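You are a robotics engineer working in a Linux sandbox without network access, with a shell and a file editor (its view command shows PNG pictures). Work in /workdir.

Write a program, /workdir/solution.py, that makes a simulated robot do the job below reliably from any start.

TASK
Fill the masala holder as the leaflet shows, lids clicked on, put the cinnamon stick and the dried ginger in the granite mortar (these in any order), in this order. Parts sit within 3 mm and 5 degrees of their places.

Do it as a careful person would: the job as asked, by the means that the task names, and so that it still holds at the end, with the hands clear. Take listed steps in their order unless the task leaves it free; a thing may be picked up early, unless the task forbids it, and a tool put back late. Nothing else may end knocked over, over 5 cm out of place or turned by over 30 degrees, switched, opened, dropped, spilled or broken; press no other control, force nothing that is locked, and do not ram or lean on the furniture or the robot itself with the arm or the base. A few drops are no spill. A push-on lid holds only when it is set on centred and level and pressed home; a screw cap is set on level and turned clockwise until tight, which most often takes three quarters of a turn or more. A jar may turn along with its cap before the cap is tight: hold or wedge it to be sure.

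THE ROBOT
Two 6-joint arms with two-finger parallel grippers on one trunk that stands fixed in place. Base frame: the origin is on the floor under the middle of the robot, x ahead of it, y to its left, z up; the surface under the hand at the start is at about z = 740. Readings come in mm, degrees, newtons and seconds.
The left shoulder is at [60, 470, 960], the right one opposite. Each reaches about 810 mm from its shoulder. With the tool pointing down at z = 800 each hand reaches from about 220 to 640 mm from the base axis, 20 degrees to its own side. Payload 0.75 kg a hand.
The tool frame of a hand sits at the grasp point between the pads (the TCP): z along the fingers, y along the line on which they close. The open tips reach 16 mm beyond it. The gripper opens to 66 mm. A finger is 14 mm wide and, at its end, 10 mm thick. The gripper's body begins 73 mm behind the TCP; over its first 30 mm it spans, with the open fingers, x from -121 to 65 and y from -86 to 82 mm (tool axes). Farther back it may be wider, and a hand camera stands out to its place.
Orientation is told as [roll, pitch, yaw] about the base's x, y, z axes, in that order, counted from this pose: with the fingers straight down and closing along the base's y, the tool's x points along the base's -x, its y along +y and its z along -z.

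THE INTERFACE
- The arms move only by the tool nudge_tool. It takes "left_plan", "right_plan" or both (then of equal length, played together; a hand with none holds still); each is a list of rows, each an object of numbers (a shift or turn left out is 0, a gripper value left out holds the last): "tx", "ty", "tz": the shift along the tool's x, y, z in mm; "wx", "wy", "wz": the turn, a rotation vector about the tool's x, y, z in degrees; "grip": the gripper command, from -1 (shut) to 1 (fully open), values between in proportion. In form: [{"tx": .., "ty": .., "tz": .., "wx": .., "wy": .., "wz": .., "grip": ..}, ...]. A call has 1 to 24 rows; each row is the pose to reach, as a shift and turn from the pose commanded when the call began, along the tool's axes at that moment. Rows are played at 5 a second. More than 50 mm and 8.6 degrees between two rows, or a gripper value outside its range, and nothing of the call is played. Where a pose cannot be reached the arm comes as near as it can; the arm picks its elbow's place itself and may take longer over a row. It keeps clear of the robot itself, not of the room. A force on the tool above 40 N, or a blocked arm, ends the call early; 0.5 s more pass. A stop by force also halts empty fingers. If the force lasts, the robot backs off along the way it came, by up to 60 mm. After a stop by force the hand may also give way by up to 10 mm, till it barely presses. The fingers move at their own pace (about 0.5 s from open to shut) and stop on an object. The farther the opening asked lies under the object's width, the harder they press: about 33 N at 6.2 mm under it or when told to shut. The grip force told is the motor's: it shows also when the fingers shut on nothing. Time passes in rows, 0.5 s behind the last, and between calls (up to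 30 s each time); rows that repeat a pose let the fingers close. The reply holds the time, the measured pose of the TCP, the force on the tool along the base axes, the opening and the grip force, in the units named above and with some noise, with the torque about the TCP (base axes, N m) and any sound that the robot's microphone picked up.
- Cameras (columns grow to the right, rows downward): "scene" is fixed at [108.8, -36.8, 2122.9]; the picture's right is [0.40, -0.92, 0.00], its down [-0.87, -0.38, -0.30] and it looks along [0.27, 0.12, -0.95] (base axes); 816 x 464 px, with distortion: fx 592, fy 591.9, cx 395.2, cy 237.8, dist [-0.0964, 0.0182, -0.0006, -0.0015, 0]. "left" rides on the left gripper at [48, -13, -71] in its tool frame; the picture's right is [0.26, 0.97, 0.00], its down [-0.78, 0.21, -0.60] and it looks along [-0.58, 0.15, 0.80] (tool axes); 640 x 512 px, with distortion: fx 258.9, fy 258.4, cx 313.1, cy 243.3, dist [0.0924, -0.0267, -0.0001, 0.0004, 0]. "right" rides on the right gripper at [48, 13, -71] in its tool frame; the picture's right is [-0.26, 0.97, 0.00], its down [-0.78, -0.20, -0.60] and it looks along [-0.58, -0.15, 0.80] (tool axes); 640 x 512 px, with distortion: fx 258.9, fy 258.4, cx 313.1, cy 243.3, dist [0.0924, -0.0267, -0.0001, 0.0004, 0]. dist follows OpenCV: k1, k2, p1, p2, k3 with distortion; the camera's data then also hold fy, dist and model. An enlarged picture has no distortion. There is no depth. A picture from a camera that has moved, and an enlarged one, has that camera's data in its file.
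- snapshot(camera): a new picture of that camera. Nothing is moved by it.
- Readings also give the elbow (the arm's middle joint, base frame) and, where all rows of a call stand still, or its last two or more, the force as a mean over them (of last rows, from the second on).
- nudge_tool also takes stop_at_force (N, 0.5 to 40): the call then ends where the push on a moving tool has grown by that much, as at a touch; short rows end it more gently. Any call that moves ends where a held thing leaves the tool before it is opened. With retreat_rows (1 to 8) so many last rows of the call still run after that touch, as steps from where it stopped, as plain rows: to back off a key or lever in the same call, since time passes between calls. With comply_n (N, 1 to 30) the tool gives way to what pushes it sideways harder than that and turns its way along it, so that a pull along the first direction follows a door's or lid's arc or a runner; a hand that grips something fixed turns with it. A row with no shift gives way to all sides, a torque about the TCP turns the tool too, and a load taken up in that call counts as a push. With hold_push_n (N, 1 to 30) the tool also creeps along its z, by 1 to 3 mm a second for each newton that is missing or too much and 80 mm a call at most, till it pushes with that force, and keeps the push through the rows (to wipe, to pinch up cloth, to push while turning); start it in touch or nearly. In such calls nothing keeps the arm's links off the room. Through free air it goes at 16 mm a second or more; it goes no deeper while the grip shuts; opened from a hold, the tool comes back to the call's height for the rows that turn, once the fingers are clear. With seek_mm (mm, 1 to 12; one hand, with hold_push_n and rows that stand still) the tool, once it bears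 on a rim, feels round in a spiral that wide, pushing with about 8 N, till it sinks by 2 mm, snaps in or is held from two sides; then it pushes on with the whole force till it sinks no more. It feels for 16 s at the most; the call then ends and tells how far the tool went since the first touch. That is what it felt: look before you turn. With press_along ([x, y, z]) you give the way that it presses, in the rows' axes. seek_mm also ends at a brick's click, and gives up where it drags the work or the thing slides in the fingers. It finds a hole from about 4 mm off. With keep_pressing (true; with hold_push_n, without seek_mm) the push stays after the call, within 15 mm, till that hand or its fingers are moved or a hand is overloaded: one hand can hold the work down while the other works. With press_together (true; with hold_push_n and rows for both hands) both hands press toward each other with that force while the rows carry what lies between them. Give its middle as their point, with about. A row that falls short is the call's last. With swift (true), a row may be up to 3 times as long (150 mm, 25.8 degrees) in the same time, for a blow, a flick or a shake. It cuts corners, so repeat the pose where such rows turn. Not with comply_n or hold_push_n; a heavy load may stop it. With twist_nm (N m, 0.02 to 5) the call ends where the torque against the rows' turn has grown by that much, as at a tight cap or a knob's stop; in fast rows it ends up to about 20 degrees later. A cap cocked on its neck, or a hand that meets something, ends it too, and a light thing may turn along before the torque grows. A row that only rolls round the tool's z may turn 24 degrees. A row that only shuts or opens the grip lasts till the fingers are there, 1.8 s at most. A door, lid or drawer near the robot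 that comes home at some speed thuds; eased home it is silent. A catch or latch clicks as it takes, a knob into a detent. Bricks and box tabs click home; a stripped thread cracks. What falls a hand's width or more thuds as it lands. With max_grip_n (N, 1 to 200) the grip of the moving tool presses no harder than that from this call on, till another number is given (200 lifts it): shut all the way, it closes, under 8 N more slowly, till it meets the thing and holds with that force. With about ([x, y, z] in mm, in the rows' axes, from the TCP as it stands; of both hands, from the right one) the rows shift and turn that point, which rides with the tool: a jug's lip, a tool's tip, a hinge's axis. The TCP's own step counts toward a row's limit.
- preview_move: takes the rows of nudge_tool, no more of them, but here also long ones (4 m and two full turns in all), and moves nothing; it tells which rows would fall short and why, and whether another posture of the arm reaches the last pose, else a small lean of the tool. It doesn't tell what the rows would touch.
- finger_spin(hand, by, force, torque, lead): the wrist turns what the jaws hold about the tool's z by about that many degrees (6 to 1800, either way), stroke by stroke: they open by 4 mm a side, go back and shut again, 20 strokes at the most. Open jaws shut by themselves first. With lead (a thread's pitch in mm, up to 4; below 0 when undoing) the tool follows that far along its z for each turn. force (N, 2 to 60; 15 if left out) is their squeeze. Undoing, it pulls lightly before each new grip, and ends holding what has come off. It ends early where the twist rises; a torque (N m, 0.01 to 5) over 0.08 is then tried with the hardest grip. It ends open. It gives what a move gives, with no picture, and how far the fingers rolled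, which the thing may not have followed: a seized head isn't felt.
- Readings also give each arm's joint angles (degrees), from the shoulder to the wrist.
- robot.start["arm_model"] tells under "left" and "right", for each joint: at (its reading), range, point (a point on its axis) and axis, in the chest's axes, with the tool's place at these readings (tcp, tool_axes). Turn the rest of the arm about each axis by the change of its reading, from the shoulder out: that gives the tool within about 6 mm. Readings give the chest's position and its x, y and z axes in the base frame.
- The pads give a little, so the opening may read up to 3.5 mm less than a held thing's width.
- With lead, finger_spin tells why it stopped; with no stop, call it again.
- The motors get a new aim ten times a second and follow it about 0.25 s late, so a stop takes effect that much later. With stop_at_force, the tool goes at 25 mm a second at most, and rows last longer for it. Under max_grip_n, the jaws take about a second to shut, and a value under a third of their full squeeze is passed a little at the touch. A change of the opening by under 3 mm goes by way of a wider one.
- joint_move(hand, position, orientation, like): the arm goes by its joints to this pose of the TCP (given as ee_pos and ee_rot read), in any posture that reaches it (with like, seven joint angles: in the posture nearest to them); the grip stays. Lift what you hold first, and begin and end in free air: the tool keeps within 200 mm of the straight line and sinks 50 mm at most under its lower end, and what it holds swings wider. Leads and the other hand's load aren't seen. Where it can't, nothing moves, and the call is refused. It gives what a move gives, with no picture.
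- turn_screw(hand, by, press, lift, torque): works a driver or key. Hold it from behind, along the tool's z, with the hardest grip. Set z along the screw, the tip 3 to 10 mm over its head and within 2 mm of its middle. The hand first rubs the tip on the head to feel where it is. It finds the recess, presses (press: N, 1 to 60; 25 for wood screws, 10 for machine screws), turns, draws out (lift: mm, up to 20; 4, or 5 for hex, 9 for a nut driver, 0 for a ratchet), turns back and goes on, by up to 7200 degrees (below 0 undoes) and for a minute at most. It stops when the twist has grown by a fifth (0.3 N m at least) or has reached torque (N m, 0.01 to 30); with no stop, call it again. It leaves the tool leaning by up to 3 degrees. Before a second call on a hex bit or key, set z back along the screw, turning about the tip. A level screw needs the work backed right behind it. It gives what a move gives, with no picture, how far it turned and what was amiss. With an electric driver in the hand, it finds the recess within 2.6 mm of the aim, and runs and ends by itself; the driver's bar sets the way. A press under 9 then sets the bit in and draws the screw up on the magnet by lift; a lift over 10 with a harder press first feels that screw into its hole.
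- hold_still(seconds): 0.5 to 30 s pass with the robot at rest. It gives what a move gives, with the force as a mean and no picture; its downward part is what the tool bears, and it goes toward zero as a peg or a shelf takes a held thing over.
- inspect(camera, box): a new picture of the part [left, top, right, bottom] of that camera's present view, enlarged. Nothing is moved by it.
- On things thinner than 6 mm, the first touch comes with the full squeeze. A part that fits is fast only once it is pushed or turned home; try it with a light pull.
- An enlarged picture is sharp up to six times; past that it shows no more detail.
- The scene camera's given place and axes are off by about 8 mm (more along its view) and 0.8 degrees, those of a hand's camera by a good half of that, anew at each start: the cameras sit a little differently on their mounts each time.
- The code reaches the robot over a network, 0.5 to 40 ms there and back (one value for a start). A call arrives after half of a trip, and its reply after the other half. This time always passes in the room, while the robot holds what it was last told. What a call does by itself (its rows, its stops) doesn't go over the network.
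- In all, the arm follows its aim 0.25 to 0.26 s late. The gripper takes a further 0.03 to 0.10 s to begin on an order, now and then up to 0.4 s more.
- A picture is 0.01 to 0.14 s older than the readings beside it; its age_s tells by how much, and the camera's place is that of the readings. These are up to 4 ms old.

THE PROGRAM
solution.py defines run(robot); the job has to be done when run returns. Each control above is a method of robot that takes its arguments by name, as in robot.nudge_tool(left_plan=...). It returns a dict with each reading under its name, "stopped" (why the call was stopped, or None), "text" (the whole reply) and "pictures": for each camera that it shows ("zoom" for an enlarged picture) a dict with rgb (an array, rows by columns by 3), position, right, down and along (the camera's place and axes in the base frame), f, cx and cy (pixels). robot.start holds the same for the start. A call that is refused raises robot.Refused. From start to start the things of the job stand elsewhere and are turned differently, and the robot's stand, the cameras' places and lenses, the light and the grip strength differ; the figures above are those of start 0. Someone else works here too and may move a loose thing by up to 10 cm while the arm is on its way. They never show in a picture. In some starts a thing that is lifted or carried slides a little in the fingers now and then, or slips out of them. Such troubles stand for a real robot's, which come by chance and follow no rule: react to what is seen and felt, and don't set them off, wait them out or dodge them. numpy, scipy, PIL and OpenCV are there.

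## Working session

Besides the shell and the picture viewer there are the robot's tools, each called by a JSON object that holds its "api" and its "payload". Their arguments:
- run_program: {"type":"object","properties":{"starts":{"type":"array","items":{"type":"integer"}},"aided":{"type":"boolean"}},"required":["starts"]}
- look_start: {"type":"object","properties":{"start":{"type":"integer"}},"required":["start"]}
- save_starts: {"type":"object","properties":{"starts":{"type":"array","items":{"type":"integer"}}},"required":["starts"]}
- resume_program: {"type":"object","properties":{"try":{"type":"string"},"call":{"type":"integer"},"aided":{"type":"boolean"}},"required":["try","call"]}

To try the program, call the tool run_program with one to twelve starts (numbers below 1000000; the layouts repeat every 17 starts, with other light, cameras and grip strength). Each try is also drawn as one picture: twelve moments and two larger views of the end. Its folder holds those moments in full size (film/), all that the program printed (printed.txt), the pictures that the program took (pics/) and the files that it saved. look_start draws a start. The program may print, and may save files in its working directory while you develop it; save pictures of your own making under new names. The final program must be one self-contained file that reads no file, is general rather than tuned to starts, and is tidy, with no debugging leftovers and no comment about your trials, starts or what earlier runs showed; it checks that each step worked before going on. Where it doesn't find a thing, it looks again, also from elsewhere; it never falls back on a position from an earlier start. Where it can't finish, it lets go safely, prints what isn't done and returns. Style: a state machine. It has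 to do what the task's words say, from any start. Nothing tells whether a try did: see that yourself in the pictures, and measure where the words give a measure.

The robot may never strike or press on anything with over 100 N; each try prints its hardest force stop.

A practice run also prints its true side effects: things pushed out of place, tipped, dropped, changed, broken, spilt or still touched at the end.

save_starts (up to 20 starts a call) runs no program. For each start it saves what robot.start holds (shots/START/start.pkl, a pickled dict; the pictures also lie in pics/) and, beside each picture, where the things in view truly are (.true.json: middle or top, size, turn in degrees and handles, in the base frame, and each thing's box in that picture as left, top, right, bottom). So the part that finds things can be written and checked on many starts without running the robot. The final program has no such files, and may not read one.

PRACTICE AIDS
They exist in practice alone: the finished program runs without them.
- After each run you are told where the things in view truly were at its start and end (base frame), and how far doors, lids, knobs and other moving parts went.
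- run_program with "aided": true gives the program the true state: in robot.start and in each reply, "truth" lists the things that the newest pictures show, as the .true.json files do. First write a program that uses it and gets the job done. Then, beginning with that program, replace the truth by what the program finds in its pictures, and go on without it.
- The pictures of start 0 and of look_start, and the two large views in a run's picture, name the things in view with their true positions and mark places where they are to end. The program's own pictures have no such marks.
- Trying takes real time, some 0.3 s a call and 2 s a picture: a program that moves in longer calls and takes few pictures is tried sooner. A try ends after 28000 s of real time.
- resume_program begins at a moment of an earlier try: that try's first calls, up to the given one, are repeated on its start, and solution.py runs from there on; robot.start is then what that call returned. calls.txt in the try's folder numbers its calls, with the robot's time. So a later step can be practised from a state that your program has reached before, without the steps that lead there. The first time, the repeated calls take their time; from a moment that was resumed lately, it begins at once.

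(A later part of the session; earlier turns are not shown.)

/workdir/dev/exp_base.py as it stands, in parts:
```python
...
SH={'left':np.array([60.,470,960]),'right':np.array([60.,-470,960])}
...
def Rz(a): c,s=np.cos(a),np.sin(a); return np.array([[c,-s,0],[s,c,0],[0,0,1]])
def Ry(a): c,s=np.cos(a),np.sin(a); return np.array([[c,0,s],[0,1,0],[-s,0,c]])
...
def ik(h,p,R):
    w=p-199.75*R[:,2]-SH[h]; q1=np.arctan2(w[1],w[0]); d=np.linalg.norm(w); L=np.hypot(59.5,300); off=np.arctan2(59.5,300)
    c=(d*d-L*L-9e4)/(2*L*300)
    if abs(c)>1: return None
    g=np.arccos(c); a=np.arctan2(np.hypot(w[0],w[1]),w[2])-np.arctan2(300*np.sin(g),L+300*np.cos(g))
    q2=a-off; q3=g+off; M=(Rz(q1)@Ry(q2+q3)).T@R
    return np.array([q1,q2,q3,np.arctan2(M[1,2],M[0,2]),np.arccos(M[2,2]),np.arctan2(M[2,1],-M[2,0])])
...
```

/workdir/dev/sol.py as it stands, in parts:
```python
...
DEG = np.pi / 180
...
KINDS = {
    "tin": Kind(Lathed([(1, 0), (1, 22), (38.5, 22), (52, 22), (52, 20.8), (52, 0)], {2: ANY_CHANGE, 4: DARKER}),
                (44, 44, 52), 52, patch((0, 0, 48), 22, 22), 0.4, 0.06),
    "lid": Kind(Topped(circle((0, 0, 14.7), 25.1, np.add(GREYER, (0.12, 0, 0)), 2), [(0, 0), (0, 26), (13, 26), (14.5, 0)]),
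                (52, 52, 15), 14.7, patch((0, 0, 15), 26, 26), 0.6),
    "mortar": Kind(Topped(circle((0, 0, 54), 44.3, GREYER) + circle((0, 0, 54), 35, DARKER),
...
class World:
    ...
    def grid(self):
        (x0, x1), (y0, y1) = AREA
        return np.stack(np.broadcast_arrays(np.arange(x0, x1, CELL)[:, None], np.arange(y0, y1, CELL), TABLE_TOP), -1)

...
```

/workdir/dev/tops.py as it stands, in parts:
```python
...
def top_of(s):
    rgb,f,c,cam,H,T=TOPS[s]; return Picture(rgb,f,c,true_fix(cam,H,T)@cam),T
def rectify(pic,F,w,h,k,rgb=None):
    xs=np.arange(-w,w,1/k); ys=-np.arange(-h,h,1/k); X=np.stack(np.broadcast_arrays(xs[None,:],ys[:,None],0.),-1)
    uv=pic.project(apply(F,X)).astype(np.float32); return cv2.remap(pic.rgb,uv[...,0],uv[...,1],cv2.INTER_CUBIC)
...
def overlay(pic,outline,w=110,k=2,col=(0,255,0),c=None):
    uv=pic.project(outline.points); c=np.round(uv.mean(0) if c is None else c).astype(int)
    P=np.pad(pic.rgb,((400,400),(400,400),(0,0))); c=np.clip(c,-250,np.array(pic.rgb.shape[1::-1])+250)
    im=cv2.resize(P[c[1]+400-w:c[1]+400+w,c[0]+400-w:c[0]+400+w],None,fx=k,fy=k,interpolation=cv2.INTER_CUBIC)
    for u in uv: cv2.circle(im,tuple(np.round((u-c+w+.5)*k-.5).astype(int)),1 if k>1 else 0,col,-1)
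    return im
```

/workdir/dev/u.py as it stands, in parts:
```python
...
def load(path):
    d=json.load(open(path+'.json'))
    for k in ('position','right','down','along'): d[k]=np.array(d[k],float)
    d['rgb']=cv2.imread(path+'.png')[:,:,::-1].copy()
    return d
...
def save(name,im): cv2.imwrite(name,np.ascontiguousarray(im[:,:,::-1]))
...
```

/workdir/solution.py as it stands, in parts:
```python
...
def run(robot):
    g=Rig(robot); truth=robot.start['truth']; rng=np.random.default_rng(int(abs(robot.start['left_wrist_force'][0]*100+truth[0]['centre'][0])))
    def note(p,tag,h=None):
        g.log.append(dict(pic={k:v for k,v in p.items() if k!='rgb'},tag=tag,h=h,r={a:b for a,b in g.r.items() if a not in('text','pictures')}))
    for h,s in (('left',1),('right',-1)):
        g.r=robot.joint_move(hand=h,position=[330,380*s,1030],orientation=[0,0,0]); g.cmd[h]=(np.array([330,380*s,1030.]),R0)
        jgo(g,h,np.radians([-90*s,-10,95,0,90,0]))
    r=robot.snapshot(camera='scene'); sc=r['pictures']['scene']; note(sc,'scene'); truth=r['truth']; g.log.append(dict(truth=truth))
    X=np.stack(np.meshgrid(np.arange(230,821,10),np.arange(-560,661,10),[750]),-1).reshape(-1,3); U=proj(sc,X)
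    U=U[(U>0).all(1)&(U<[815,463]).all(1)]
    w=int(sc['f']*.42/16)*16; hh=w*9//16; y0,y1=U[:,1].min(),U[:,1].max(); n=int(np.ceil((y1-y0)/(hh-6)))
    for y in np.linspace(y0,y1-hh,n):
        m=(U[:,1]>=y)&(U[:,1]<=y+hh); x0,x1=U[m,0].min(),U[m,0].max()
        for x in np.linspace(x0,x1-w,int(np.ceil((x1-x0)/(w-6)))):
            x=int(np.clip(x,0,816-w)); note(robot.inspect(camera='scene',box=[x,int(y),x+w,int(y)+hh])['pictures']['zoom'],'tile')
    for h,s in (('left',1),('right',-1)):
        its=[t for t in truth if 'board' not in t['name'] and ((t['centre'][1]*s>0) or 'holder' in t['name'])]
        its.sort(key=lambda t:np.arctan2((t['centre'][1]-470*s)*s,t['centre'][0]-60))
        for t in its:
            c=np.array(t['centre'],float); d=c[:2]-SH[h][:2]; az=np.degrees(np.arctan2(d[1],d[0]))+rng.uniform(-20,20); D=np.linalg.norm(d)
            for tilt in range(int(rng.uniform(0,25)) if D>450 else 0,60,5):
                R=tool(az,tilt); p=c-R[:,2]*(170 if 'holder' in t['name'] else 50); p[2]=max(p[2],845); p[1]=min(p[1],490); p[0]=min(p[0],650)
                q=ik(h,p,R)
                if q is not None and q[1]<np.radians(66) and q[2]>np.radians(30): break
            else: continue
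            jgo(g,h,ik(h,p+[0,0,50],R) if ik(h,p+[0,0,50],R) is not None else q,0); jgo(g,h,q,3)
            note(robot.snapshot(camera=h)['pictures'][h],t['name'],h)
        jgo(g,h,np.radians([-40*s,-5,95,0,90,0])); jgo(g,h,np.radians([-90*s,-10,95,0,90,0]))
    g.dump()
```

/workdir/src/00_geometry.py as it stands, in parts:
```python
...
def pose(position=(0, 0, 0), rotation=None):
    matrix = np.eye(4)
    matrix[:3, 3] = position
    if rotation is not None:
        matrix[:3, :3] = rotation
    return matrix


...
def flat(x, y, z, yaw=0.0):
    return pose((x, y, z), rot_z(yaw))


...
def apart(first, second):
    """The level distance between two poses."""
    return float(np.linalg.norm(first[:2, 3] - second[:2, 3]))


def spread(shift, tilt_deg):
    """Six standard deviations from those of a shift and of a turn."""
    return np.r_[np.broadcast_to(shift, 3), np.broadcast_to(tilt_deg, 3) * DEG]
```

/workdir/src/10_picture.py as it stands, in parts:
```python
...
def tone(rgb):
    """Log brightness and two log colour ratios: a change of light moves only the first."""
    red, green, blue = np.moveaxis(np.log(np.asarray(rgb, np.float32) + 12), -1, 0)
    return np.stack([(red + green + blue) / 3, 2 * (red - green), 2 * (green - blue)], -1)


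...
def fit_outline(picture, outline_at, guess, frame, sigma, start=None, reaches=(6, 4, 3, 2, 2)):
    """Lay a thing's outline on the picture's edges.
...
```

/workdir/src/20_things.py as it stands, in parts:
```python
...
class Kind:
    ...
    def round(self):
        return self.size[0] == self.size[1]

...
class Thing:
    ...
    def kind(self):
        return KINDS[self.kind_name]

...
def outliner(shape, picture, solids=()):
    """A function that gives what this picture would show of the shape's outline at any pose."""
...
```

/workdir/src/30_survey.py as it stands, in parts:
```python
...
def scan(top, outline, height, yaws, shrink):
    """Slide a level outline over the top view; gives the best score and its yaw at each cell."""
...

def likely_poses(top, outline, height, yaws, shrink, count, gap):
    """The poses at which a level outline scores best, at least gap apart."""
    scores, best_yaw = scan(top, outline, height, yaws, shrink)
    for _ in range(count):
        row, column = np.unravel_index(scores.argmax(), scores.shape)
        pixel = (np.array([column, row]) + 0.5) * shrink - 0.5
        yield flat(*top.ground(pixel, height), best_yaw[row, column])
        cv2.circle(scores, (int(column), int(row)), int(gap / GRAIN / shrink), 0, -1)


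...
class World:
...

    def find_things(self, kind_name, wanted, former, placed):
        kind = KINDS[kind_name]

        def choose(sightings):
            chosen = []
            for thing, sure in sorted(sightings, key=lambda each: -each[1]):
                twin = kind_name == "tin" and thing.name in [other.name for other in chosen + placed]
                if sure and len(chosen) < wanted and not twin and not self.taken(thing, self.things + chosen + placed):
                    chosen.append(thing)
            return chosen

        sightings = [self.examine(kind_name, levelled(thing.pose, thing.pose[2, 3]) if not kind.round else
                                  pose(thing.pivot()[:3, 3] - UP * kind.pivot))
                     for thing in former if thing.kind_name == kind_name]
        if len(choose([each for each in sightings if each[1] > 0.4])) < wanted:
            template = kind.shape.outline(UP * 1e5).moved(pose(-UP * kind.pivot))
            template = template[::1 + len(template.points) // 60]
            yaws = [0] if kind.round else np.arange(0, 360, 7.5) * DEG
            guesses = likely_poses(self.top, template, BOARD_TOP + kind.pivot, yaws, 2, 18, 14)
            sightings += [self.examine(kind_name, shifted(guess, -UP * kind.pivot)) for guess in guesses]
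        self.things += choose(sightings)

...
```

```bash
cd /workdir && cat dev/exp_base.py dev/build.py dev/data.py dev/tops.py dev/t_survey.py dev/u.py py; ls /tmp/*.py /tmp/*.pkl
```

```text
import numpy as np, pickle, time
from scipy.spatial.transform import Rotation as Rot
R0=np.diag([-1.,1,-1])
SH={'left':np.array([60.,470,960]),'right':np.array([60.,-470,960])}
SG={'left':np.array([-1,1,1,-1,1,-1.]),'right':np.ones(6)}
def Rz(a): c,s=np.cos(a),np.sin(a); return np.array([[c,-s,0],[s,c,0],[0,0,1]])
def Ry(a): c,s=np.cos(a),np.sin(a); return np.array([[c,0,s],[0,1,0],[-s,0,c]])
def fk(h,q):
    A=Rz(q[0]); e=SH[h]+A@Ry(q[1])@[59.5,0,300.]; B=A@Ry(q[1]+q[2]); w=e+300*B[:,2]
    R=B@Rz(q[3])@Ry(q[4])@Rz(q[5]); return w+199.75*R[:,2],R
def ik(h,p,R):
    w=p-199.75*R[:,2]-SH[h]; q1=np.arctan2(w[1],w[0]); d=np.linalg.norm(w); L=np.hypot(59.5,300); off=np.arctan2(59.5,300)
    c=(d*d-L*L-9e4)/(2*L*300)
    if abs(c)>1: return None
    g=np.arccos(c); a=np.arctan2(np.hypot(w[0],w[1]),w[2])-np.arctan2(300*np.sin(g),L+300*np.cos(g))
    q2=a-off; q3=g+off; M=(Rz(q1)@Ry(q2+q3)).T@R
    return np.array([q1,q2,q3,np.arctan2(M[1,2],M[0,2]),np.arccos(M[2,2]),np.arctan2(M[2,1],-M[2,0])])
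def pose(r,h):
    return np.array(r[h+'_ee_pos'],float), Rot.from_euler('xyz',r[h+'_ee_rot'],degrees=True).as_matrix()@R0
def joints(r,h): return np.radians(np.delete(r[h+'_joint angles'],2))*SG[h]
def tool(az,tilt,roll=0): return Rz(np.radians(az))@Ry(np.radians(180-tilt))@Rz(np.radians(roll))
def row(c,p,R):
    d=c[1].T@(p-c[0]); w=Rot.from_matrix(c[1].T@R).as_rotvec(degrees=True)
    return dict(zip(('tx','ty','tz','wx','wy','wz'),map(float,[*d,*w])))
LOG=None
class Rig:
    def __init__(s,robot):
        global LOG; LOG=open('out.txt','w',buffering=1)
        s.robot=robot; s.r=robot.start; s.cmd={h:pose(s.r,h) for h in SH}; s.log=[]
    def play(s,h,poses,grip=None,tag='',**k):
        fine=[]; a=s.cmd[h]
        for b in poses:
            w=Rot.from_matrix(a[1].T@b[1]).as_rotvec(); n=max(1,int(np.ceil(max(np.linalg.norm(b[0]-a[0])/49,np.degrees(np.linalg.norm(w))/8.4))))
            fine+=[(a[0]+(b[0]-a[0])*i/n,a[1]@Rot.from_rotvec(w*i/n).as_matrix()) for i in range(1,n+1)]; a=b
        poses=fine
        for i in range(0,len(poses),24):
            ch=poses[i:i+24]
            rows=[row(s.cmd[h],*x) for x in ch]
            if grip is not None: rows[0]['grip']=grip
            s.r=s.robot.nudge_tool(**{h+'_plan':rows},**k)
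            s.cmd[h]=ch[-1]
            s.log.append(dict(h=h,tag=tag,cmd=ch[-1],r={a:b for a,b in s.r.items() if a not in('text','pictures')}))
            if s.r['stopped']:
                print('STOP',s.r['stopped'],file=LOG)
                if 'measured one' in s.r['stopped']: s.cmd[h]=pose(s.r,h)
                break
        return s.r
    def go(s,h,p,R,hold=0,step=40,**k):
        p0,Q=s.cmd[h]; p=np.array(p,float); w=Rot.from_matrix(Q.T@R).as_rotvec()
        n=max(1,int(np.ceil(max(np.linalg.norm(p-p0)/step,np.degrees(np.linalg.norm(w))/8))))
        return s.play(h,[(p0+(p-p0)*i/n,Q@Rot.from_rotvec(w*i/n).as_matrix()) for i in list(range(1,n+1))+[n]*hold],**k)
    def snap(s,cam,tag=''):
        p=s.robot.snapshot(camera=cam)['pictures'][cam]
        s.log.append(dict(pic={k:v for k,v in p.items() if k!='rgb'},cam=cam,tag=tag,n=len(s.log)))
        return p
    def dump(s): pickle.dump(s.log,open('log.pkl','wb'))
import glob,sys
src=''.join(open(f).read() for f in sorted(glob.glob('/workdir/src/*.py')))
open('/workdir/dev/sol.py','w').write(src)
import sys; sys.path.insert(0,'/workdir/dev')
from u import *
def run_data(s):
    d=glob.glob(f'/workdir/runs/01[01]_start{s}')[0]; L=pickle.load(open(d+'/log.pkl','rb'))
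    F=[f for f in sorted(glob.glob(d+'/pics/*.png')) if '/000_' not in f]; E=[e for e in L if 'pic' in e]; assert len(E)==len(F)
    for e,f in zip(E,F): e['pic']['rgb']=cv2.imread(f)[:,:,::-1].copy(); e['file']=f
    truth=[e for e in L if 'truth' in e][0]['truth']
    return E,truth
import build
from data import *
from sol import *
np.set_printoptions(precision=2,suppress=True,linewidth=170)
def true_fix(cam,H,T):
    """world correction that puts the fitted holder on the true one"""
    t=T[0]; return flat(t['centre'][0],t['centre'][1],766,t['yaw']*DEG)@inverse(H)
TOPS=pickle.load(open('/tmp/tops.pkl','rb'))
def top_of(s):
    rgb,f,c,cam,H,T=TOPS[s]; return Picture(rgb,f,c,true_fix(cam,H,T)@cam),T
def rectify(pic,F,w,h,k,rgb=None):
    xs=np.arange(-w,w,1/k); ys=-np.arange(-h,h,1/k); X=np.stack(np.broadcast_arrays(xs[None,:],ys[:,None],0.),-1)
    uv=pic.project(apply(F,X)).astype(np.float32); return cv2.remap(pic.rgb,uv[...,0],uv[...,1],cv2.INTER_CUBIC)
def ticks(im,w,h,k,d=10):
    for x in range(-(w//d)*d,w+1,d):
        for y in range(-(h//d)*d,h+1,d): cv2.circle(im,(int((x+w)*k),int((y+h)*k)),2 if x==0 or y==0 else 1,(0,0,255),-1)
    return im
from exp_base import pose as rpose
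KIND={'tin':'tin','lid':'lid','mortar':'mortar','pestle':'pestle','scoop':'scoop','cinnamon':'cinnamon','ginger':'ginger'}
def kind_of(name):
    for k in ('lid','mortar','pestle','scoop','cinnamon','ginger','tin'):
        if k in name: return k
def true_pose(t):
    k=kind_of(t['name']); c=np.array(t['centre'],float)
    if k in('tin','lid','mortar','scoop'): c[2]-=t['size'][2]/2
    return flat(*c,t['yaw']*DEG)
def overlay(pic,outline,w=110,k=2,col=(0,255,0),c=None):
    uv=pic.project(outline.points); c=np.round(uv.mean(0) if c is None else c).astype(int)
    P=np.pad(pic.rgb,((400,400),(400,400),(0,0))); c=np.clip(c,-250,np.array(pic.rgb.shape[1::-1])+250)
    im=cv2.resize(P[c[1]+400-w:c[1]+400+w,c[0]+400-w:c[0]+400+w],None,fx=k,fy=k,interpolation=cv2.INTER_CUBIC)
    for u in uv: cv2.circle(im,tuple(np.round((u-c+w+.5)*k-.5).astype(int)),1 if k>1 else 0,col,-1)
    return im
from tops import *
import time
ims=[]
for s in range(17):
    rgb,f,c,cam,H,T=TOPS[s]; w=World(); t0=time.time(); w.update(Picture(rgb,f,c,cam),[]); t1=time.time()
    fix=true_fix(cam,w.holder,T); o=[]
    for t in T[1:]:
        k=kind_of(t['name']); c=[x for x in w.things if x.kind_name==k and (k!='tin' or x.name in t['name'])]
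        if not c: o.append(t['name']+' MISSING'); continue
        cen=lambda x:apply(fix@x.pose,UP*x.kind.size[2]/2); x=min(c,key=lambda x:np.linalg.norm(cen(x)-t['centre'])); d=cen(x)-t['centre']
        dy=0 if x.kind.round else wrap(yaw_of(fix@x.pose)-t['yaw']*DEG)/DEG; dt=lean_of(x.pose)/DEG-t['tilt'] if x.kind.round else 0
        if k in('cinnamon',): dy=wrap(dy*2*DEG)/2/DEG
        if np.linalg.norm(d[:2])>4 or abs(d[2])>2 or abs(dy)>4 or abs(dt)>4: o.append('%s %s yaw%.0f tilt%.0f/%d'%(x.name,d.round(),dy,dt,t['tilt']))
    b=fix@w.board; w2=list(w.things); w.update(Picture(rgb,f,c0:=TOPS[s][2],cam),[])
    print(s,'%.1f %.1f'%(t1-t0,time.time()-t1),len(w.things),(b[:2,3]-T[-1]['centre'][:2]).round(),o)
    ims.append(np.repeat(np.clip(w.clutter[::-1,::-1]-700,0,255).astype(np.uint8)[:110,:,None],3,2))
save('/tmp/m.png',grid(ims,3))
import json, numpy as np, cv2, pickle, glob
def load(path):
    d=json.load(open(path+'.json'))
    for k in ('position','right','down','along'): d[k]=np.array(d[k],float)
    d['rgb']=cv2.imread(path+'.png')[:,:,::-1].copy()
    return d
def proj(p,X):
    X=np.asarray(X,float); d=X-p['position']
    z=d@p['along']; x=d@p['right']/z; y=d@p['down']/z
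    if p.get('dist') is not None:
        k1,k2,p1,p2,k3=p['dist']; r2=x*x+y*y; f=1+k1*r2+k2*r2*r2+k3*r2**3
        x,y=x*f+2*p1*x*y+p2*(r2+2*x*x), y*f+p1*(r2+2*y*y)+2*p2*x*y
    return np.stack([p['f']*x+p['cx'],p.get('fy',p['f'])*y+p['cy']],-1)
def ortho(p,x0,x1,y0,y1,z,s):
    xs=x1-np.arange(int((x1-x0)*s))/s; ys=y1-np.arange(int((y1-y0)*s))/s
    X=np.stack(np.broadcast_arrays(xs[:,None],ys[None,:],z),-1)
    uv=proj(p,X).astype(np.float32)
    return cv2.remap(p['rgb'],uv[...,0],uv[...,1],cv2.INTER_CUBIC)
def save(name,im): cv2.imwrite(name,np.ascontiguousarray(im[:,:,::-1]))
def grid(ims,n):
    ims=list(ims)
    H=max(i.shape[0] for i in ims); W=max(i.shape[1] for i in ims)
    ims=[np.pad(i,((0,H-i.shape[0]),(0,W-i.shape[1]),(0,0))) for i in ims]
    while len(ims)%n: ims.append(np.zeros_like(ims[0]))
    return np.vstack([np.hstack(ims[j:j+n]) for j in range(0,len(ims),n)])
#!/bin/bash
rm -f /tmp/m.png /tmp/m2.png
PYTHONPATH=$PYTHONPATH:/workdir/dev exec python "$@"
/tmp/a.py
/tmp/b.py
/tmp/c.py
/tmp/h.py
/tmp/hfit.pkl
/tmp/p.py
/tmp/pnp.pkl
/tmp/tops.pkl
/tmp/tune.py
/tmp/v.py
```

```bash
cd /workdir && cat > /tmp/v.py <<'EOF'
from tops import *
ims=[]
for s in range(17):
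    top,T=top_of(s)
    t=[x for x in T if 'pestle' in x['name']][0]
    c=np.array(t['centre'],float); F=flat(*c,t['yaw']*DEG)
    im=rectify(top,F,70,40,2)
    ims.append(im)
save('/tmp/m.png',grid(ims,5))
EOF
./py /tmp/v.py
```

```text
(no output)
```

View /tmp/m.png

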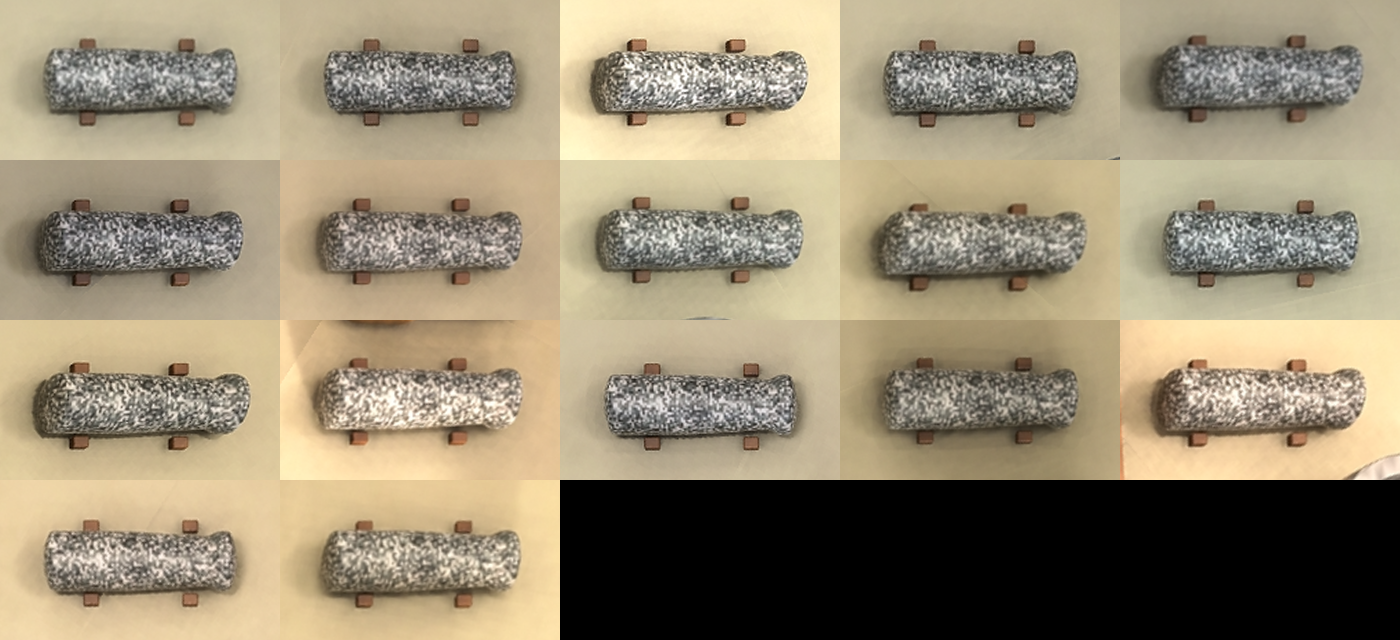

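```bash
cd /workdir && python - <<'EOF'
import re
p='src/30_survey.py'; s=open(p).read()
s=s.replace('''def likely_poses(top, outline, height, yaws, shrink, count, gap):
    """The poses at which a level outline scores best, at least gap apart."""
    scores, best_yaw = scan(top, outline, height, yaws, shrink)
''','''def likely_poses(top, outline, height, yaws, shrink, count, gap, weights=1):
    """The poses at which a level outline scores best, at least gap apart."""
    scores, best_yaw = scan(top, outline, height, yaws, shrink)
    scores *= weights
''')
s=s.replace('''            guesses = likely_poses(self.top, template, BOARD_TOP + kind.pivot, yaws, 2, 18, 14)
''','''            weights = 1 if kind.round else self.likeness(kind_name)
            guesses = likely_poses(self.top, template, BOARD_TOP + kind.pivot, yaws, 2, 18, 14, weights)
''')
s=s.replace('''    def find_things(self, kind_name''','''    def likeness(self, name):
        """For each cell of half the top view's size, how much it looks like this thing's face (0..1)."""
        tones = tone(self.top.smooth)
        mean = cv2.blur(tones, (11, 11))
        uneven = np.sqrt(np.maximum(cv2.blur(tones[..., 0] ** 2, (11, 11)) - mean[..., 0] ** 2, 0))
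        look = np.dstack([mean - self.teak, uneven])[1::2, 1::2]
        return 1 / (1 + (((look - LOOKS[name][0]) / LOOKS[name][1]) ** 2).sum(-1) / 40)

    def find_things(self, kind_name''')
open(p,'w').write(s)
EOF
./py dev/t_survey.py
```

```text
0 8.0 0.1 13 [149. -99.] ['ginger [-0.  1.  0.] yaw-174 tilt0/0']
1 4.5 0.2 13 [159. 153.] ['ginger [-1. -1.  0.] yaw179 tilt0/0']
2 4.3 0.2 13 [ 53. 216.] ['ginger [-0. -1.  0.] yaw-175 tilt0/0']
3 4.6 0.2 13 [ 176. -253.] []
4 4.4 0.1 13 [163.  99.] ['lid [-2.  0.  2.] yaw0 tilt5/0', 'ginger [ 1. -2.  0.] yaw180 tilt0/0']
5 7.4 0.2 13 [154. 129.] ['clove [-1.  2.  2.] yaw0 tilt-8/12', 'ginger [ 0. -1.  0.] yaw-174 tilt0/0']
6 6.7 0.3 13 [140.  95.] []
7 5.6 0.3 13 [151.  66.] ['ginger [ 0. -0.  0.] yaw178 tilt0/0']
8 8.6 0.3 13 [127.  22.] ['pestle [-2. -5.  0.] yaw0 tilt0/9']
9 14.6 0.2 13 [136.  98.] []
10 12.1 0.2 13 [-34. 185.] ['pestle [-2. -7.  0.] yaw0 tilt0/9', 'ginger [-1. -1.  0.] yaw-175 tilt0/0']
11 7.5 0.2 13 [-159.   83.] ['ginger [-1. -1.  0.] yaw179 tilt0/0']
12 8.7 0.2 13 [132.   8.] ['tea [3. 3. 0.] yaw0 tilt0/0', 'ginger [0. 1. 0.] yaw178 tilt0/0']
13 21.3 0.3 13 [ 158. -126.] ['lid [-2.  0.  2.] yaw0 tilt4/0']
14 19.8 0.3 13 [151. 154.] ['pestle [ 0. -4.  0.] yaw0 tilt0/9', 'ginger [ 0. -0.  0.] yaw-175 tilt0/0']
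15 20.7 0.2 13 [132. 150.] ['pepper [1. 0. 0.] yaw0 tilt-7/17', 'ginger [0. 0. 0.] yaw-174 tilt0/0']
16 18.9 0.2 13 [150. -65.] []
```

```bash
cd /workdir && top -bn1 | head -12; free -m; cat > /tmp/v.py <<'EOF'
from tops import *
import time
ims=[]
for s in (8,10,14,2,0,11):
    top,T=top_of(s)
    t=[x for x in T if 'pestle' in x['name']][0]; print(t)
    c=np.array(t['centre'],float); c[2]=746; F=flat(*c,t['yaw']*DEG)
    k=KINDS['pestle']; o=outliner(k.shape,top)
    fit=fit_outline(top,o,F,pose(c),spread((3,3,.01),(.001,.001,6)),reaches=(5,3,2,2))
    print(s,fit.pose[:3,3]-c,fit.support,fit.strength)
    ims.append(overlay(top,o(fit.pose),w=90,k=3))
save('/tmp/m.png',grid(ims,3))
EOF
./py /tmp/v.py
```

```text
top - 11:16:49 up  1:12,  0 users,  load average: 0.92, 0.75, 0.57
Tasks: 73 total, 1 running, 72 sleep, 0 d-sleep, 0 stopped, 0 zombie
%Cpu(s):  1.9 us,  1.9 sy,  0.0 ni, 82.7 id,  5.8 wa,  0.0 hi,  1.9 si,  5.8 st 
MiB Mem :   3991.8 total,   3718.4 free,    302.5 used,    189.7 buff/cache     
MiB Swap:      0.0 total,      0.0 free,      0.0 used.   3689.3 avail Mem 

  PID USER      PR  NI    VIRT    RES    SHR S  %CPU  %MEM     TIME+ COMMAND
  441 root      20   0   27924  22252   5604 S   4.8   0.5   0:21.99 python3.13
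    1 root      10 -10   67476  13156  10048 S   0.0   0.3   0:30.53 process_a+
    2 root      20   0       0      0      0 S   0.0   0.0   0:00.01 kthreadd
    3 root      20   0       0      0      0 S   0.0   0.0   0:00.00 pool_work+
    4 root       0 -20       0      0      0 I   0.0   0.0   0:00.00 kworker/R+
               total        used        free      shared  buff/cache   available
Mem:            3991         301        3719          13         189        3690
Swap:              0           0           0
{'name': 'granite pestle', 'centre': [581.0, -324.0, 760.0], 'size': [96.0, 29.0, 29.0], 'yaw': -90.0, 'tilt': 9, 'foot_top_z': [744.0, 777.0]}
8 [-1.19  0.95 -0.  ] 0.574910628049315 0.23764914774869114
{'name': 'granite pestle', 'centre': [570.0, -262.0, 760.0], 'size': [96.0, 29.0, 29.0], 'yaw': -90.0, 'tilt': 9, 'foot_top_z': [744.0, 777.0]}
10 [-2.14  0.25 -0.  ] 0.6484268778295834 0.32042004696668797
{'name': 'granite pestle', 'centre': [567.0, -401.0, 760.0], 'size': [96.0, 29.0, 29.0], 'yaw': -91.0, 'tilt': 9, 'foot_top_z': [744.0, 777.0]}
14 [-0.03 -1.91  0.  ] 0.6399012471786749 0.3099592606013967
{'name': 'granite pestle', 'centre': [520.0, -212.0, 760.0], 'size': [96.0, 29.0, 29.0], 'yaw': -90.0, 'tilt': 9, 'foot_top_z': [744.0, 777.0]}
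2 [-0.57  1.37 -0.  ] 0.6327634982117563 0.33114413773291423
{'name': 'granite pestle', 'centre': [571.0, -214.0, 760.0], 'size': [96.0, 29.0, 29.0], 'yaw': -90.0, 'tilt': 9, 'foot_top_z': [744.0, 777.0]}
0 [ 0.09 -0.89 -0.  ] 0.634029048518042 0.25260718454605824
{'name': 'granite pestle', 'centre': [561.0, -280.0, 760.0], 'size': [96.0, 29.0, 29.0], 'yaw': -91.0, 'tilt': 9, 'foot_top_z': [744.0, 777.0]}
11 [ 0.29 -0.58 -0.  ] 0.7686944602036794 0.3937647379164654
```

View /tmp/m.png

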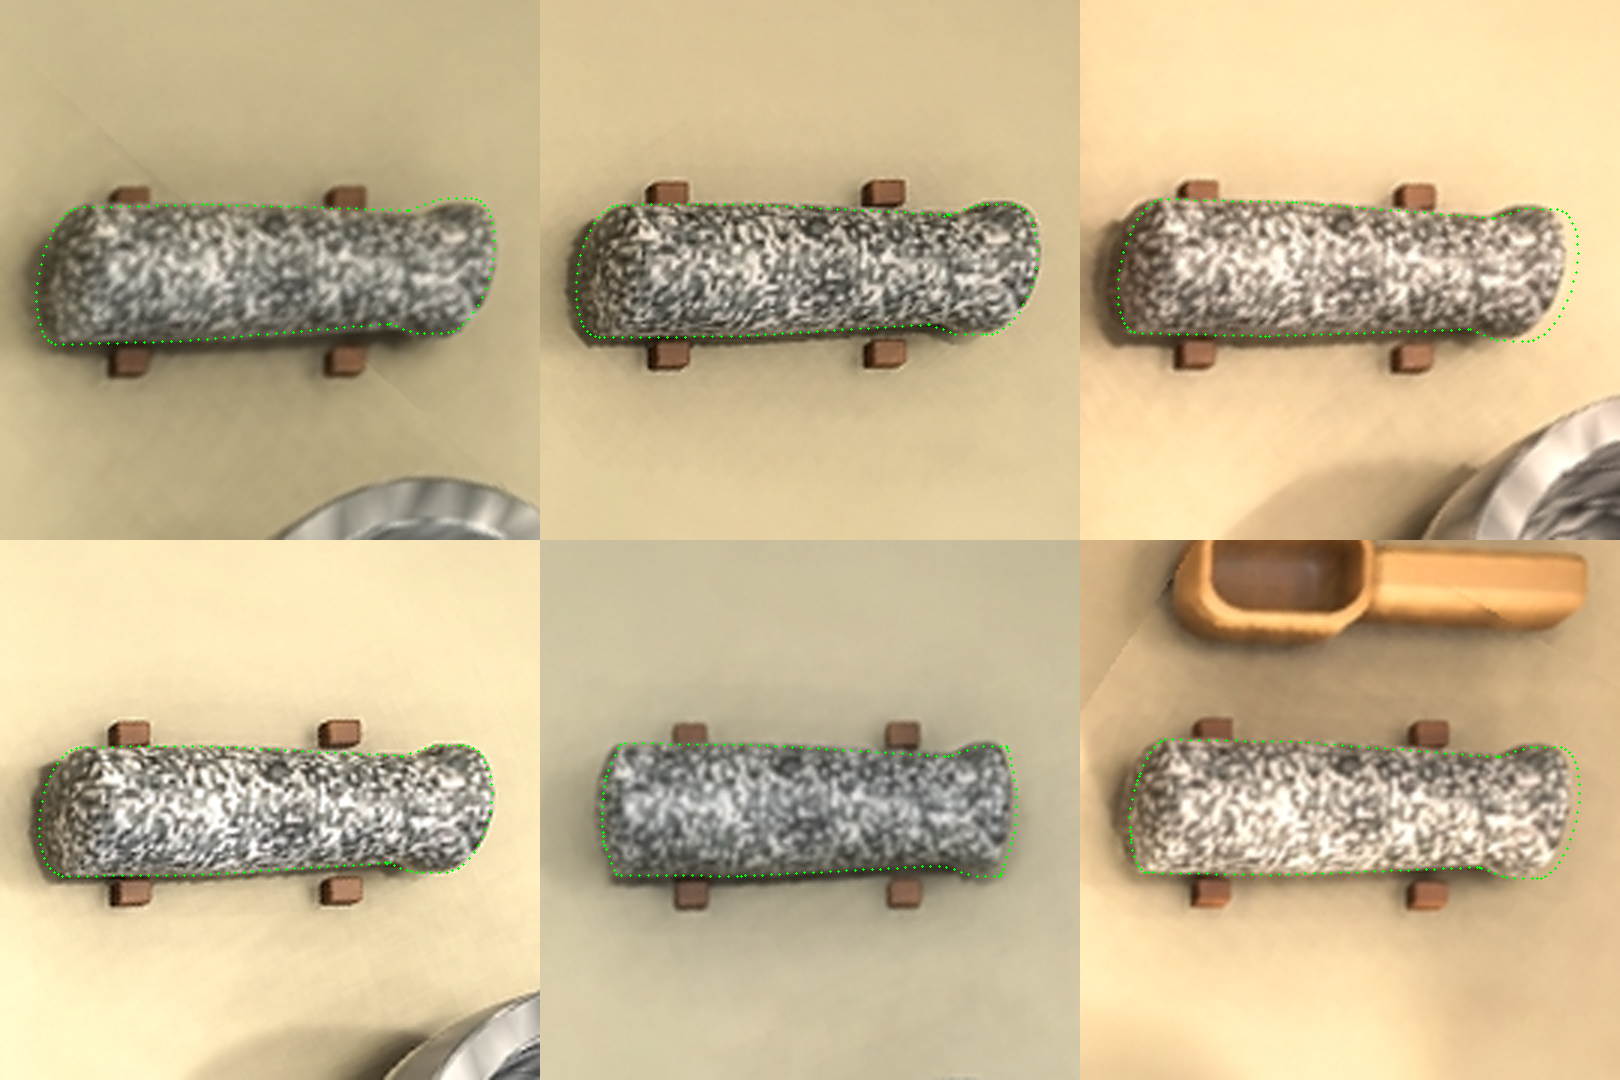

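```bash
cd /workdir && cat /tmp/c.py | head -60; python - <<'EOF'
import pickle,glob
for d in sorted(glob.glob('/workdir/runs/00[5-9]*')):
    try:
        L=pickle.load(open(d+'/log.pkl','rb')); import collections
        print(d,len(L),collections.Counter(e.get('tag') for e in L).most_common(8))
    except Exception as e: print(d,e)
EOF
```

```text
import sys,time; sys.path.insert(0,'/workdir/dev')
from u import *
from exp_base import *
from vis0 import *
from scipy.optimize import least_squares
np.set_printoptions(precision=2,suppress=True,linewidth=170)
out=pickle.load(open('/tmp/pnp.pkl','rb'))
def grav(h,q):
    A=Rz(q[0]); s=SH[h]; e=s+A@Ry(q[1])@[60,0,300.]; B=A@Ry(q[1]+q[2]); w=e+300*B[:,2]; C=B@Rz(q[3]); R=C@Ry(q[4])@Rz(q[5])
    ax=[A[:,2],A[:,1],A[:,1],B[:,2],C[:,1],R[:,2]]; pt=[s,s,e,w,w,w]
    ms=[((s+e)/2,1.3,1),((e+w)/2,1.0,2),(w+80*R[:,2]-10*R[:,0],.9,5)]
    return np.array([sum(np.cross(c-pt[j],[0,0,-9.81*m])@ax[j] for c,m,k in ms if k>=j) for j in range(6)])/1000
for s in out:
  for h in SH:
    E=[e for e in out[s] if e['h']==h]
    for e in E:
        tp,tR=pose(e['r'],h); e['q']=ik(h,tp,tR); e['cp']=tR.T@(e['pp']-tp); e['cR']=tR.T@e['pR']; e['g']=grav(h,e['q']); e['lag']=ik(h,*e['cmd'])-e['q']
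    dq=np.diff([E[0]['q']]+[e['q'] for e in E],axis=0)
    for mode in (0,1,2):
        def res(x,raw=False):
            o=[]
            for e,d in zip(E,dq):
                q=e['q']+np.radians(x[:6]+(mode>0)*x[15:21]*e['g']+(mode>1)*x[21:27]*np.tanh(d/.02))
                p,R=fk(h,q); P=p+R@(e['cp']+x[6:9]); Q=R@e['cR']@rv(np.radians(x[9:12]))
                Hh=Rz(np.radians(x[14])); c=np.array([500,66,766.]); Pm=Hh@(e['P']-c)+c+[x[12],x[13],0]; Qm=Hh@e['Q']
                o.append(np.r_[(P-Q@e['cR'].T@e['cp'])-(Pm-Qm@e['cR'].T@e['cp']),Rot.from_matrix((Q@e['cR'].T).T@Qm@e['cR'].T).as_rotvec(degrees=True)])
            o=np.array(o)
            if raw: return o
            return np.r_[(o/[.3,.3,.3,.1,.1,.1]).ravel(),x/np.r_[[2]*6,[3]*3,[.3]*3,.4,.4,.3,[1]*12]]
        r=least_squares(res,np.zeros(27)); x=r.x
        print(s,h[0],mode,'res',res(x,1).std(0),'off',x[:6],*(['cam',x[6:12]] if mode==0 else ['flex',x[15:21]] if mode==1 else ['bl',x[21:27]]))
/workdir/runs/005_start0 [Errno 2] No such file or directory: '/workdir/runs/005_start0/log.pkl'
/workdir/runs/005_start6 [Errno 2] No such file or directory: '/workdir/runs/005_start6/log.pkl'
/workdir/runs/006_start0 [Errno 2] No such file or directory: '/workdir/runs/006_start0/log.pkl'
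/workdir/runs/006_start6 [Errno 2] No such file or directory: '/workdir/runs/006_start6/log.pkl'
/workdir/runs/007_start6 75 [('ramp', 48), ('still', 13), ('away', 6), ('dither', 3), ('dither2', 3), ('', 2)]
/workdir/runs/008_start13 206 [('', 71), ('press', 31), ('dir1', 28), ('dir-1', 28), ('dith', 28), ('finger', 10), ('park', 4), ('granite mortar', 2)]
/workdir/runs/008_start2 196 [('', 71), ('dir1', 28), ('dir-1', 28), ('dith', 28), ('press', 21), ('finger', 10), ('park', 4), ('granite mortar', 2)]
/workdir/runs/008_start3 196 [('', 71), ('dir1', 28), ('dir-1', 28), ('dith', 28), ('press', 21), ('finger', 10), ('park', 4), ('granite mortar', 2)]
/workdir/runs/009_start0 11 [('', 6), (None, 5)]
```

```bash
cd /workdir && cat > /tmp/k.py <<'EOF'
from u import *
from exp_base import *
np.set_printoptions(precision=2,suppress=True,linewidth=170)
def jac(h,q):
    A=Rz(q[0]); s=SH[h]; e=s+A@Ry(q[1])@[59.5,0,300.]; B=A@Ry(q[1]+q[2]); w=e+300*B[:,2]; C=B@Rz(q[3]); R=C@Ry(q[4])@Rz(q[5])
    ax=[A[:,2],A[:,1],A[:,1],B[:,2],C[:,1],R[:,2]]; pt=[s,s,e,w,w,w]; p=w+199.75*R[:,2]
    J=np.array([np.r_[np.cross(a,p-o)/1000,a] for a,o in zip(ax,pt)]).T
    ms=[((s+e)/2,1.3,1),((e+w)/2,1.0,2),(w+80*R[:,2]-10*R[:,0],.9,5)]
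    G=np.array([sum(np.cross(c-pt[j],[0,0,-9.81*m])@ax[j] for c,m,k in ms if k>=j) for j in range(6)])/1000
    return J,G
import matplotlib; matplotlib.use('Agg')
EOF
cat > /tmp/k2.py <<'EOF'
exec(open('/tmp/k.py').read().replace("import matplotlib; matplotlib.use('Agg')",""))
from plot import *
X=[];Y=[];Gs=[];tags=[]
for d in ('008_start13','008_start2','008_start3'):
    L=pickle.load(open('/workdir/runs/'+d+'/log.pkl','rb'))
    for e in L:
        if 'cmd' not in e or e['tag'] not in('press','dir1','dir-1','dith') or e['r']['stopped']: continue
        h=e['h']; q=ik(h,*pose(e['r'],h)); qc=ik(h,*e['cmd'])
        if qc is None or q is None: continue
        J,G=jac(h,q); W=np.r_[e['r'][h+'_wrist_force'],e['r'][h+'_moment']]
        X.append(np.degrees(qc-q)); Y.append(J.T@W); Gs.append(G); tags.append(e['tag'])
X,Y,Gs=map(np.array,(X,Y,Gs)); tags=np.array(tags)
for j in range(6):
    A=np.c_[X[:,j],Gs[:,j],np.ones(len(X))]; c=np.linalg.lstsq(A,Y[:,j],rcond=None)[0]
    print(j,c,'res',(A@c-Y[:,j]).std().round(3),'range',X[:,j].min().round(2),X[:,j].max().round(2),Y[:,j].std().round(2))
for i in np.where(tags=='press')[0][:31]: print(X[i],Y[i])
EOF
cat dev/plot.py; ./py /tmp/k2.py
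```

```text
import numpy as np, cv2
def panel(series,W=400,H=300,title=''):
    im=np.full((H,W,3),255,np.uint8); al=np.vstack([np.c_[x,y] for x,y in series]); lo=al.min(0); hi=al.max(0)+1e-9
    f=lambda x,y:(int(40+(x-lo[0])/(hi[0]-lo[0])*(W-50)),int(H-20-(y-lo[1])/(hi[1]-lo[1])*(H-40)))
    cv2.line(im,f(lo[0],0),f(hi[0],0),(200,200,200)); cv2.line(im,f(0,lo[1]),f(0,hi[1]),(200,200,200))
    for (x,y),c in zip(series,[(255,0,0),(0,0,255),(0,150,0),(200,0,200),(0,150,150),(0,0,0)]*3):
        P=[f(a,b) for a,b in zip(x,y)]
        for a,b in zip(P,P[1:]): cv2.line(im,a,b,c,1,cv2.LINE_AA)
        for a in P: cv2.circle(im,a,2,c,-1)
    cv2.putText(im,'%s x %.2f..%.2f y %.2f..%.2f'%(title,lo[0],hi[0],lo[1],hi[1]),(5,13),0,.42,(0,0,0))
    return im
0 [-0.27  0.   -0.02] res 0.235 range -0.48 0.48 0.24
1 [-1.64 -0.44  1.02] res 1.97 range -3.26 3.54 3.27
2 [-2.61 -1.    2.75] res 0.964 range -1.36 0.73 1.48
3 [-0.14 -0.7  -0.01] res 0.095 range -0.45 0.5 0.1
4 [ 0.99  2.49 -0.4 ] res 0.539 range -1.17 0.61 0.62
5 [-0.02 15.1  -0.  ] res 0.024 range -0.7 0.84 0.03
[ 0.15 -0.19  0.4  -0.34 -0.92  0.33] [-0.05 -1.07 -1.   -0.04 -0.35 -0.02]
[ 0.14 -0.16  0.15 -0.28 -0.71  0.18] [ 0.03 -1.15 -1.07 -0.01 -0.37 -0.02]
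[ 0.13 -0.18  0.21 -0.27 -0.73  0.16] [ 0.49 -1.24 -0.98  0.05 -0.29 -0.02]
[ 0.13  0.32  0.19 -0.27 -1.02  0.17] [ 0.67 -3.14 -0.67  0.08  0.34 -0.03]
[ 0.17  0.78  0.15 -0.35 -0.73  0.26] [ 0.05 -5.14 -1.59 -0.01  0.18 -0.01]
[ 0.11  1.26  0.09 -0.25 -0.56  0.04] [-0.52 -7.27 -2.51 -0.09  0.04  0.02]
[ 0.16  1.74  0.14 -0.4  -0.78  0.29] [ 0.05 -9.28 -2.74  0.01  0.3  -0.02]
[ 0.11  2.31 -0.07 -0.18 -0.54  0.05] [  0.08 -10.34  -3.36   0.06   0.12   0.01]
[ 0.11  2.76 -0.05 -0.21 -0.52  0.07] [ -0.07 -11.37  -3.32  -0.01   0.33  -0.01]
[ 0.09  3.13  0.18 -0.21 -0.62  0.05] [  0.42 -13.25  -3.61   0.1    0.47   0.01]
[-0.27  0.16  0.07  0.21 -0.73 -0.54] [ 0.06 -0.74 -0.53 -0.   -0.1  -0.02]
[-0.21 -0.15  0.15 -0.02 -0.72 -0.27] [ 0.   -0.25 -0.22 -0.03 -0.02 -0.01]
[-0.16 -0.07  0.12  0.12 -0.65 -0.34] [ 0.16 -1.78 -0.93  0.06 -0.14  0.01]
[-0.13  0.39  0.1  -0.15 -0.41 -0.1 ] [-0.09 -4.58 -1.85  0.   -0.17 -0.04]
[-0.1   0.89  0.08 -0.15 -0.28 -0.1 ] [ 0.14 -6.43 -2.75  0.08 -0.34 -0.03]
[-0.14  1.44  0.08 -0.01 -0.52 -0.38] [ 0.07 -7.74 -2.25  0.09  0.17 -0.  ]
[-0.1   1.98  0.06 -0.1  -0.44 -0.2 ] [-0.04 -8.95 -2.68  0.05  0.1  -0.01]
[-0.06  2.52  0.03 -0.29 -0.47 -0.02] [ -0.07 -10.53  -3.46   0.06  -0.13  -0.04]
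[-0.05  2.99  0.   -0.34 -0.21  0.01] [  0.17 -12.69  -4.03   0.12  -0.11  -0.04]
[ 0.01 -0.34 -0.75  0.06 -0.18 -0.16] [ 0.42  0.12  0.83  0.14  0.71 -0.01]
[-0.01 -0.13 -0.63  0.1  -0.21 -0.26] [ 0.03 -2.31 -0.39  0.03  0.58  0.04]
[-0.02  0.33 -0.63  0.08 -0.47 -0.1 ] [-0.01 -2.92 -0.25 -0.03  0.94 -0.02]
[-0.02  0.56 -0.31  0.18 -0.42 -0.11] [-0.17 -5.04 -1.2  -0.11  0.89  0.  ]
[-0.06  0.94 -0.14  0.24 -0.69 -0.3 ] [ 0.15 -6.64 -2.06 -0.06  0.71  0.04]
[-0.01  1.27 -0.06  0.26 -0.36 -0.23] [-0.18 -8.58 -3.24 -0.19  0.37  0.02]
[-0.07  1.87 -0.4   0.5  -0.05 -0.5 ] [ -0.44 -10.37  -4.3   -0.29   0.06   0.05]
[-0.04  2.21 -0.24  0.38 -0.31 -0.33] [ -0.31 -10.67  -3.64  -0.24   0.74   0.04]
[-0.01  2.58 -0.06  0.35 -0.43 -0.21] [  0.03 -11.7   -4.23  -0.23   0.56  -0.01]
[-0.03  2.56  0.73  0.35 -0.58 -0.22] [  0.09 -12.89  -4.53  -0.24   0.71   0.02]
[-0.01  3.08  0.51  0.3  -0.45 -0.21] [  0.24 -14.    -5.49  -0.23   0.26  -0.  ]
[ 0.02  3.54  0.5   0.28 -0.48 -0.11] [ -0.09 -15.45  -5.81  -0.33   0.49   0.03]
```

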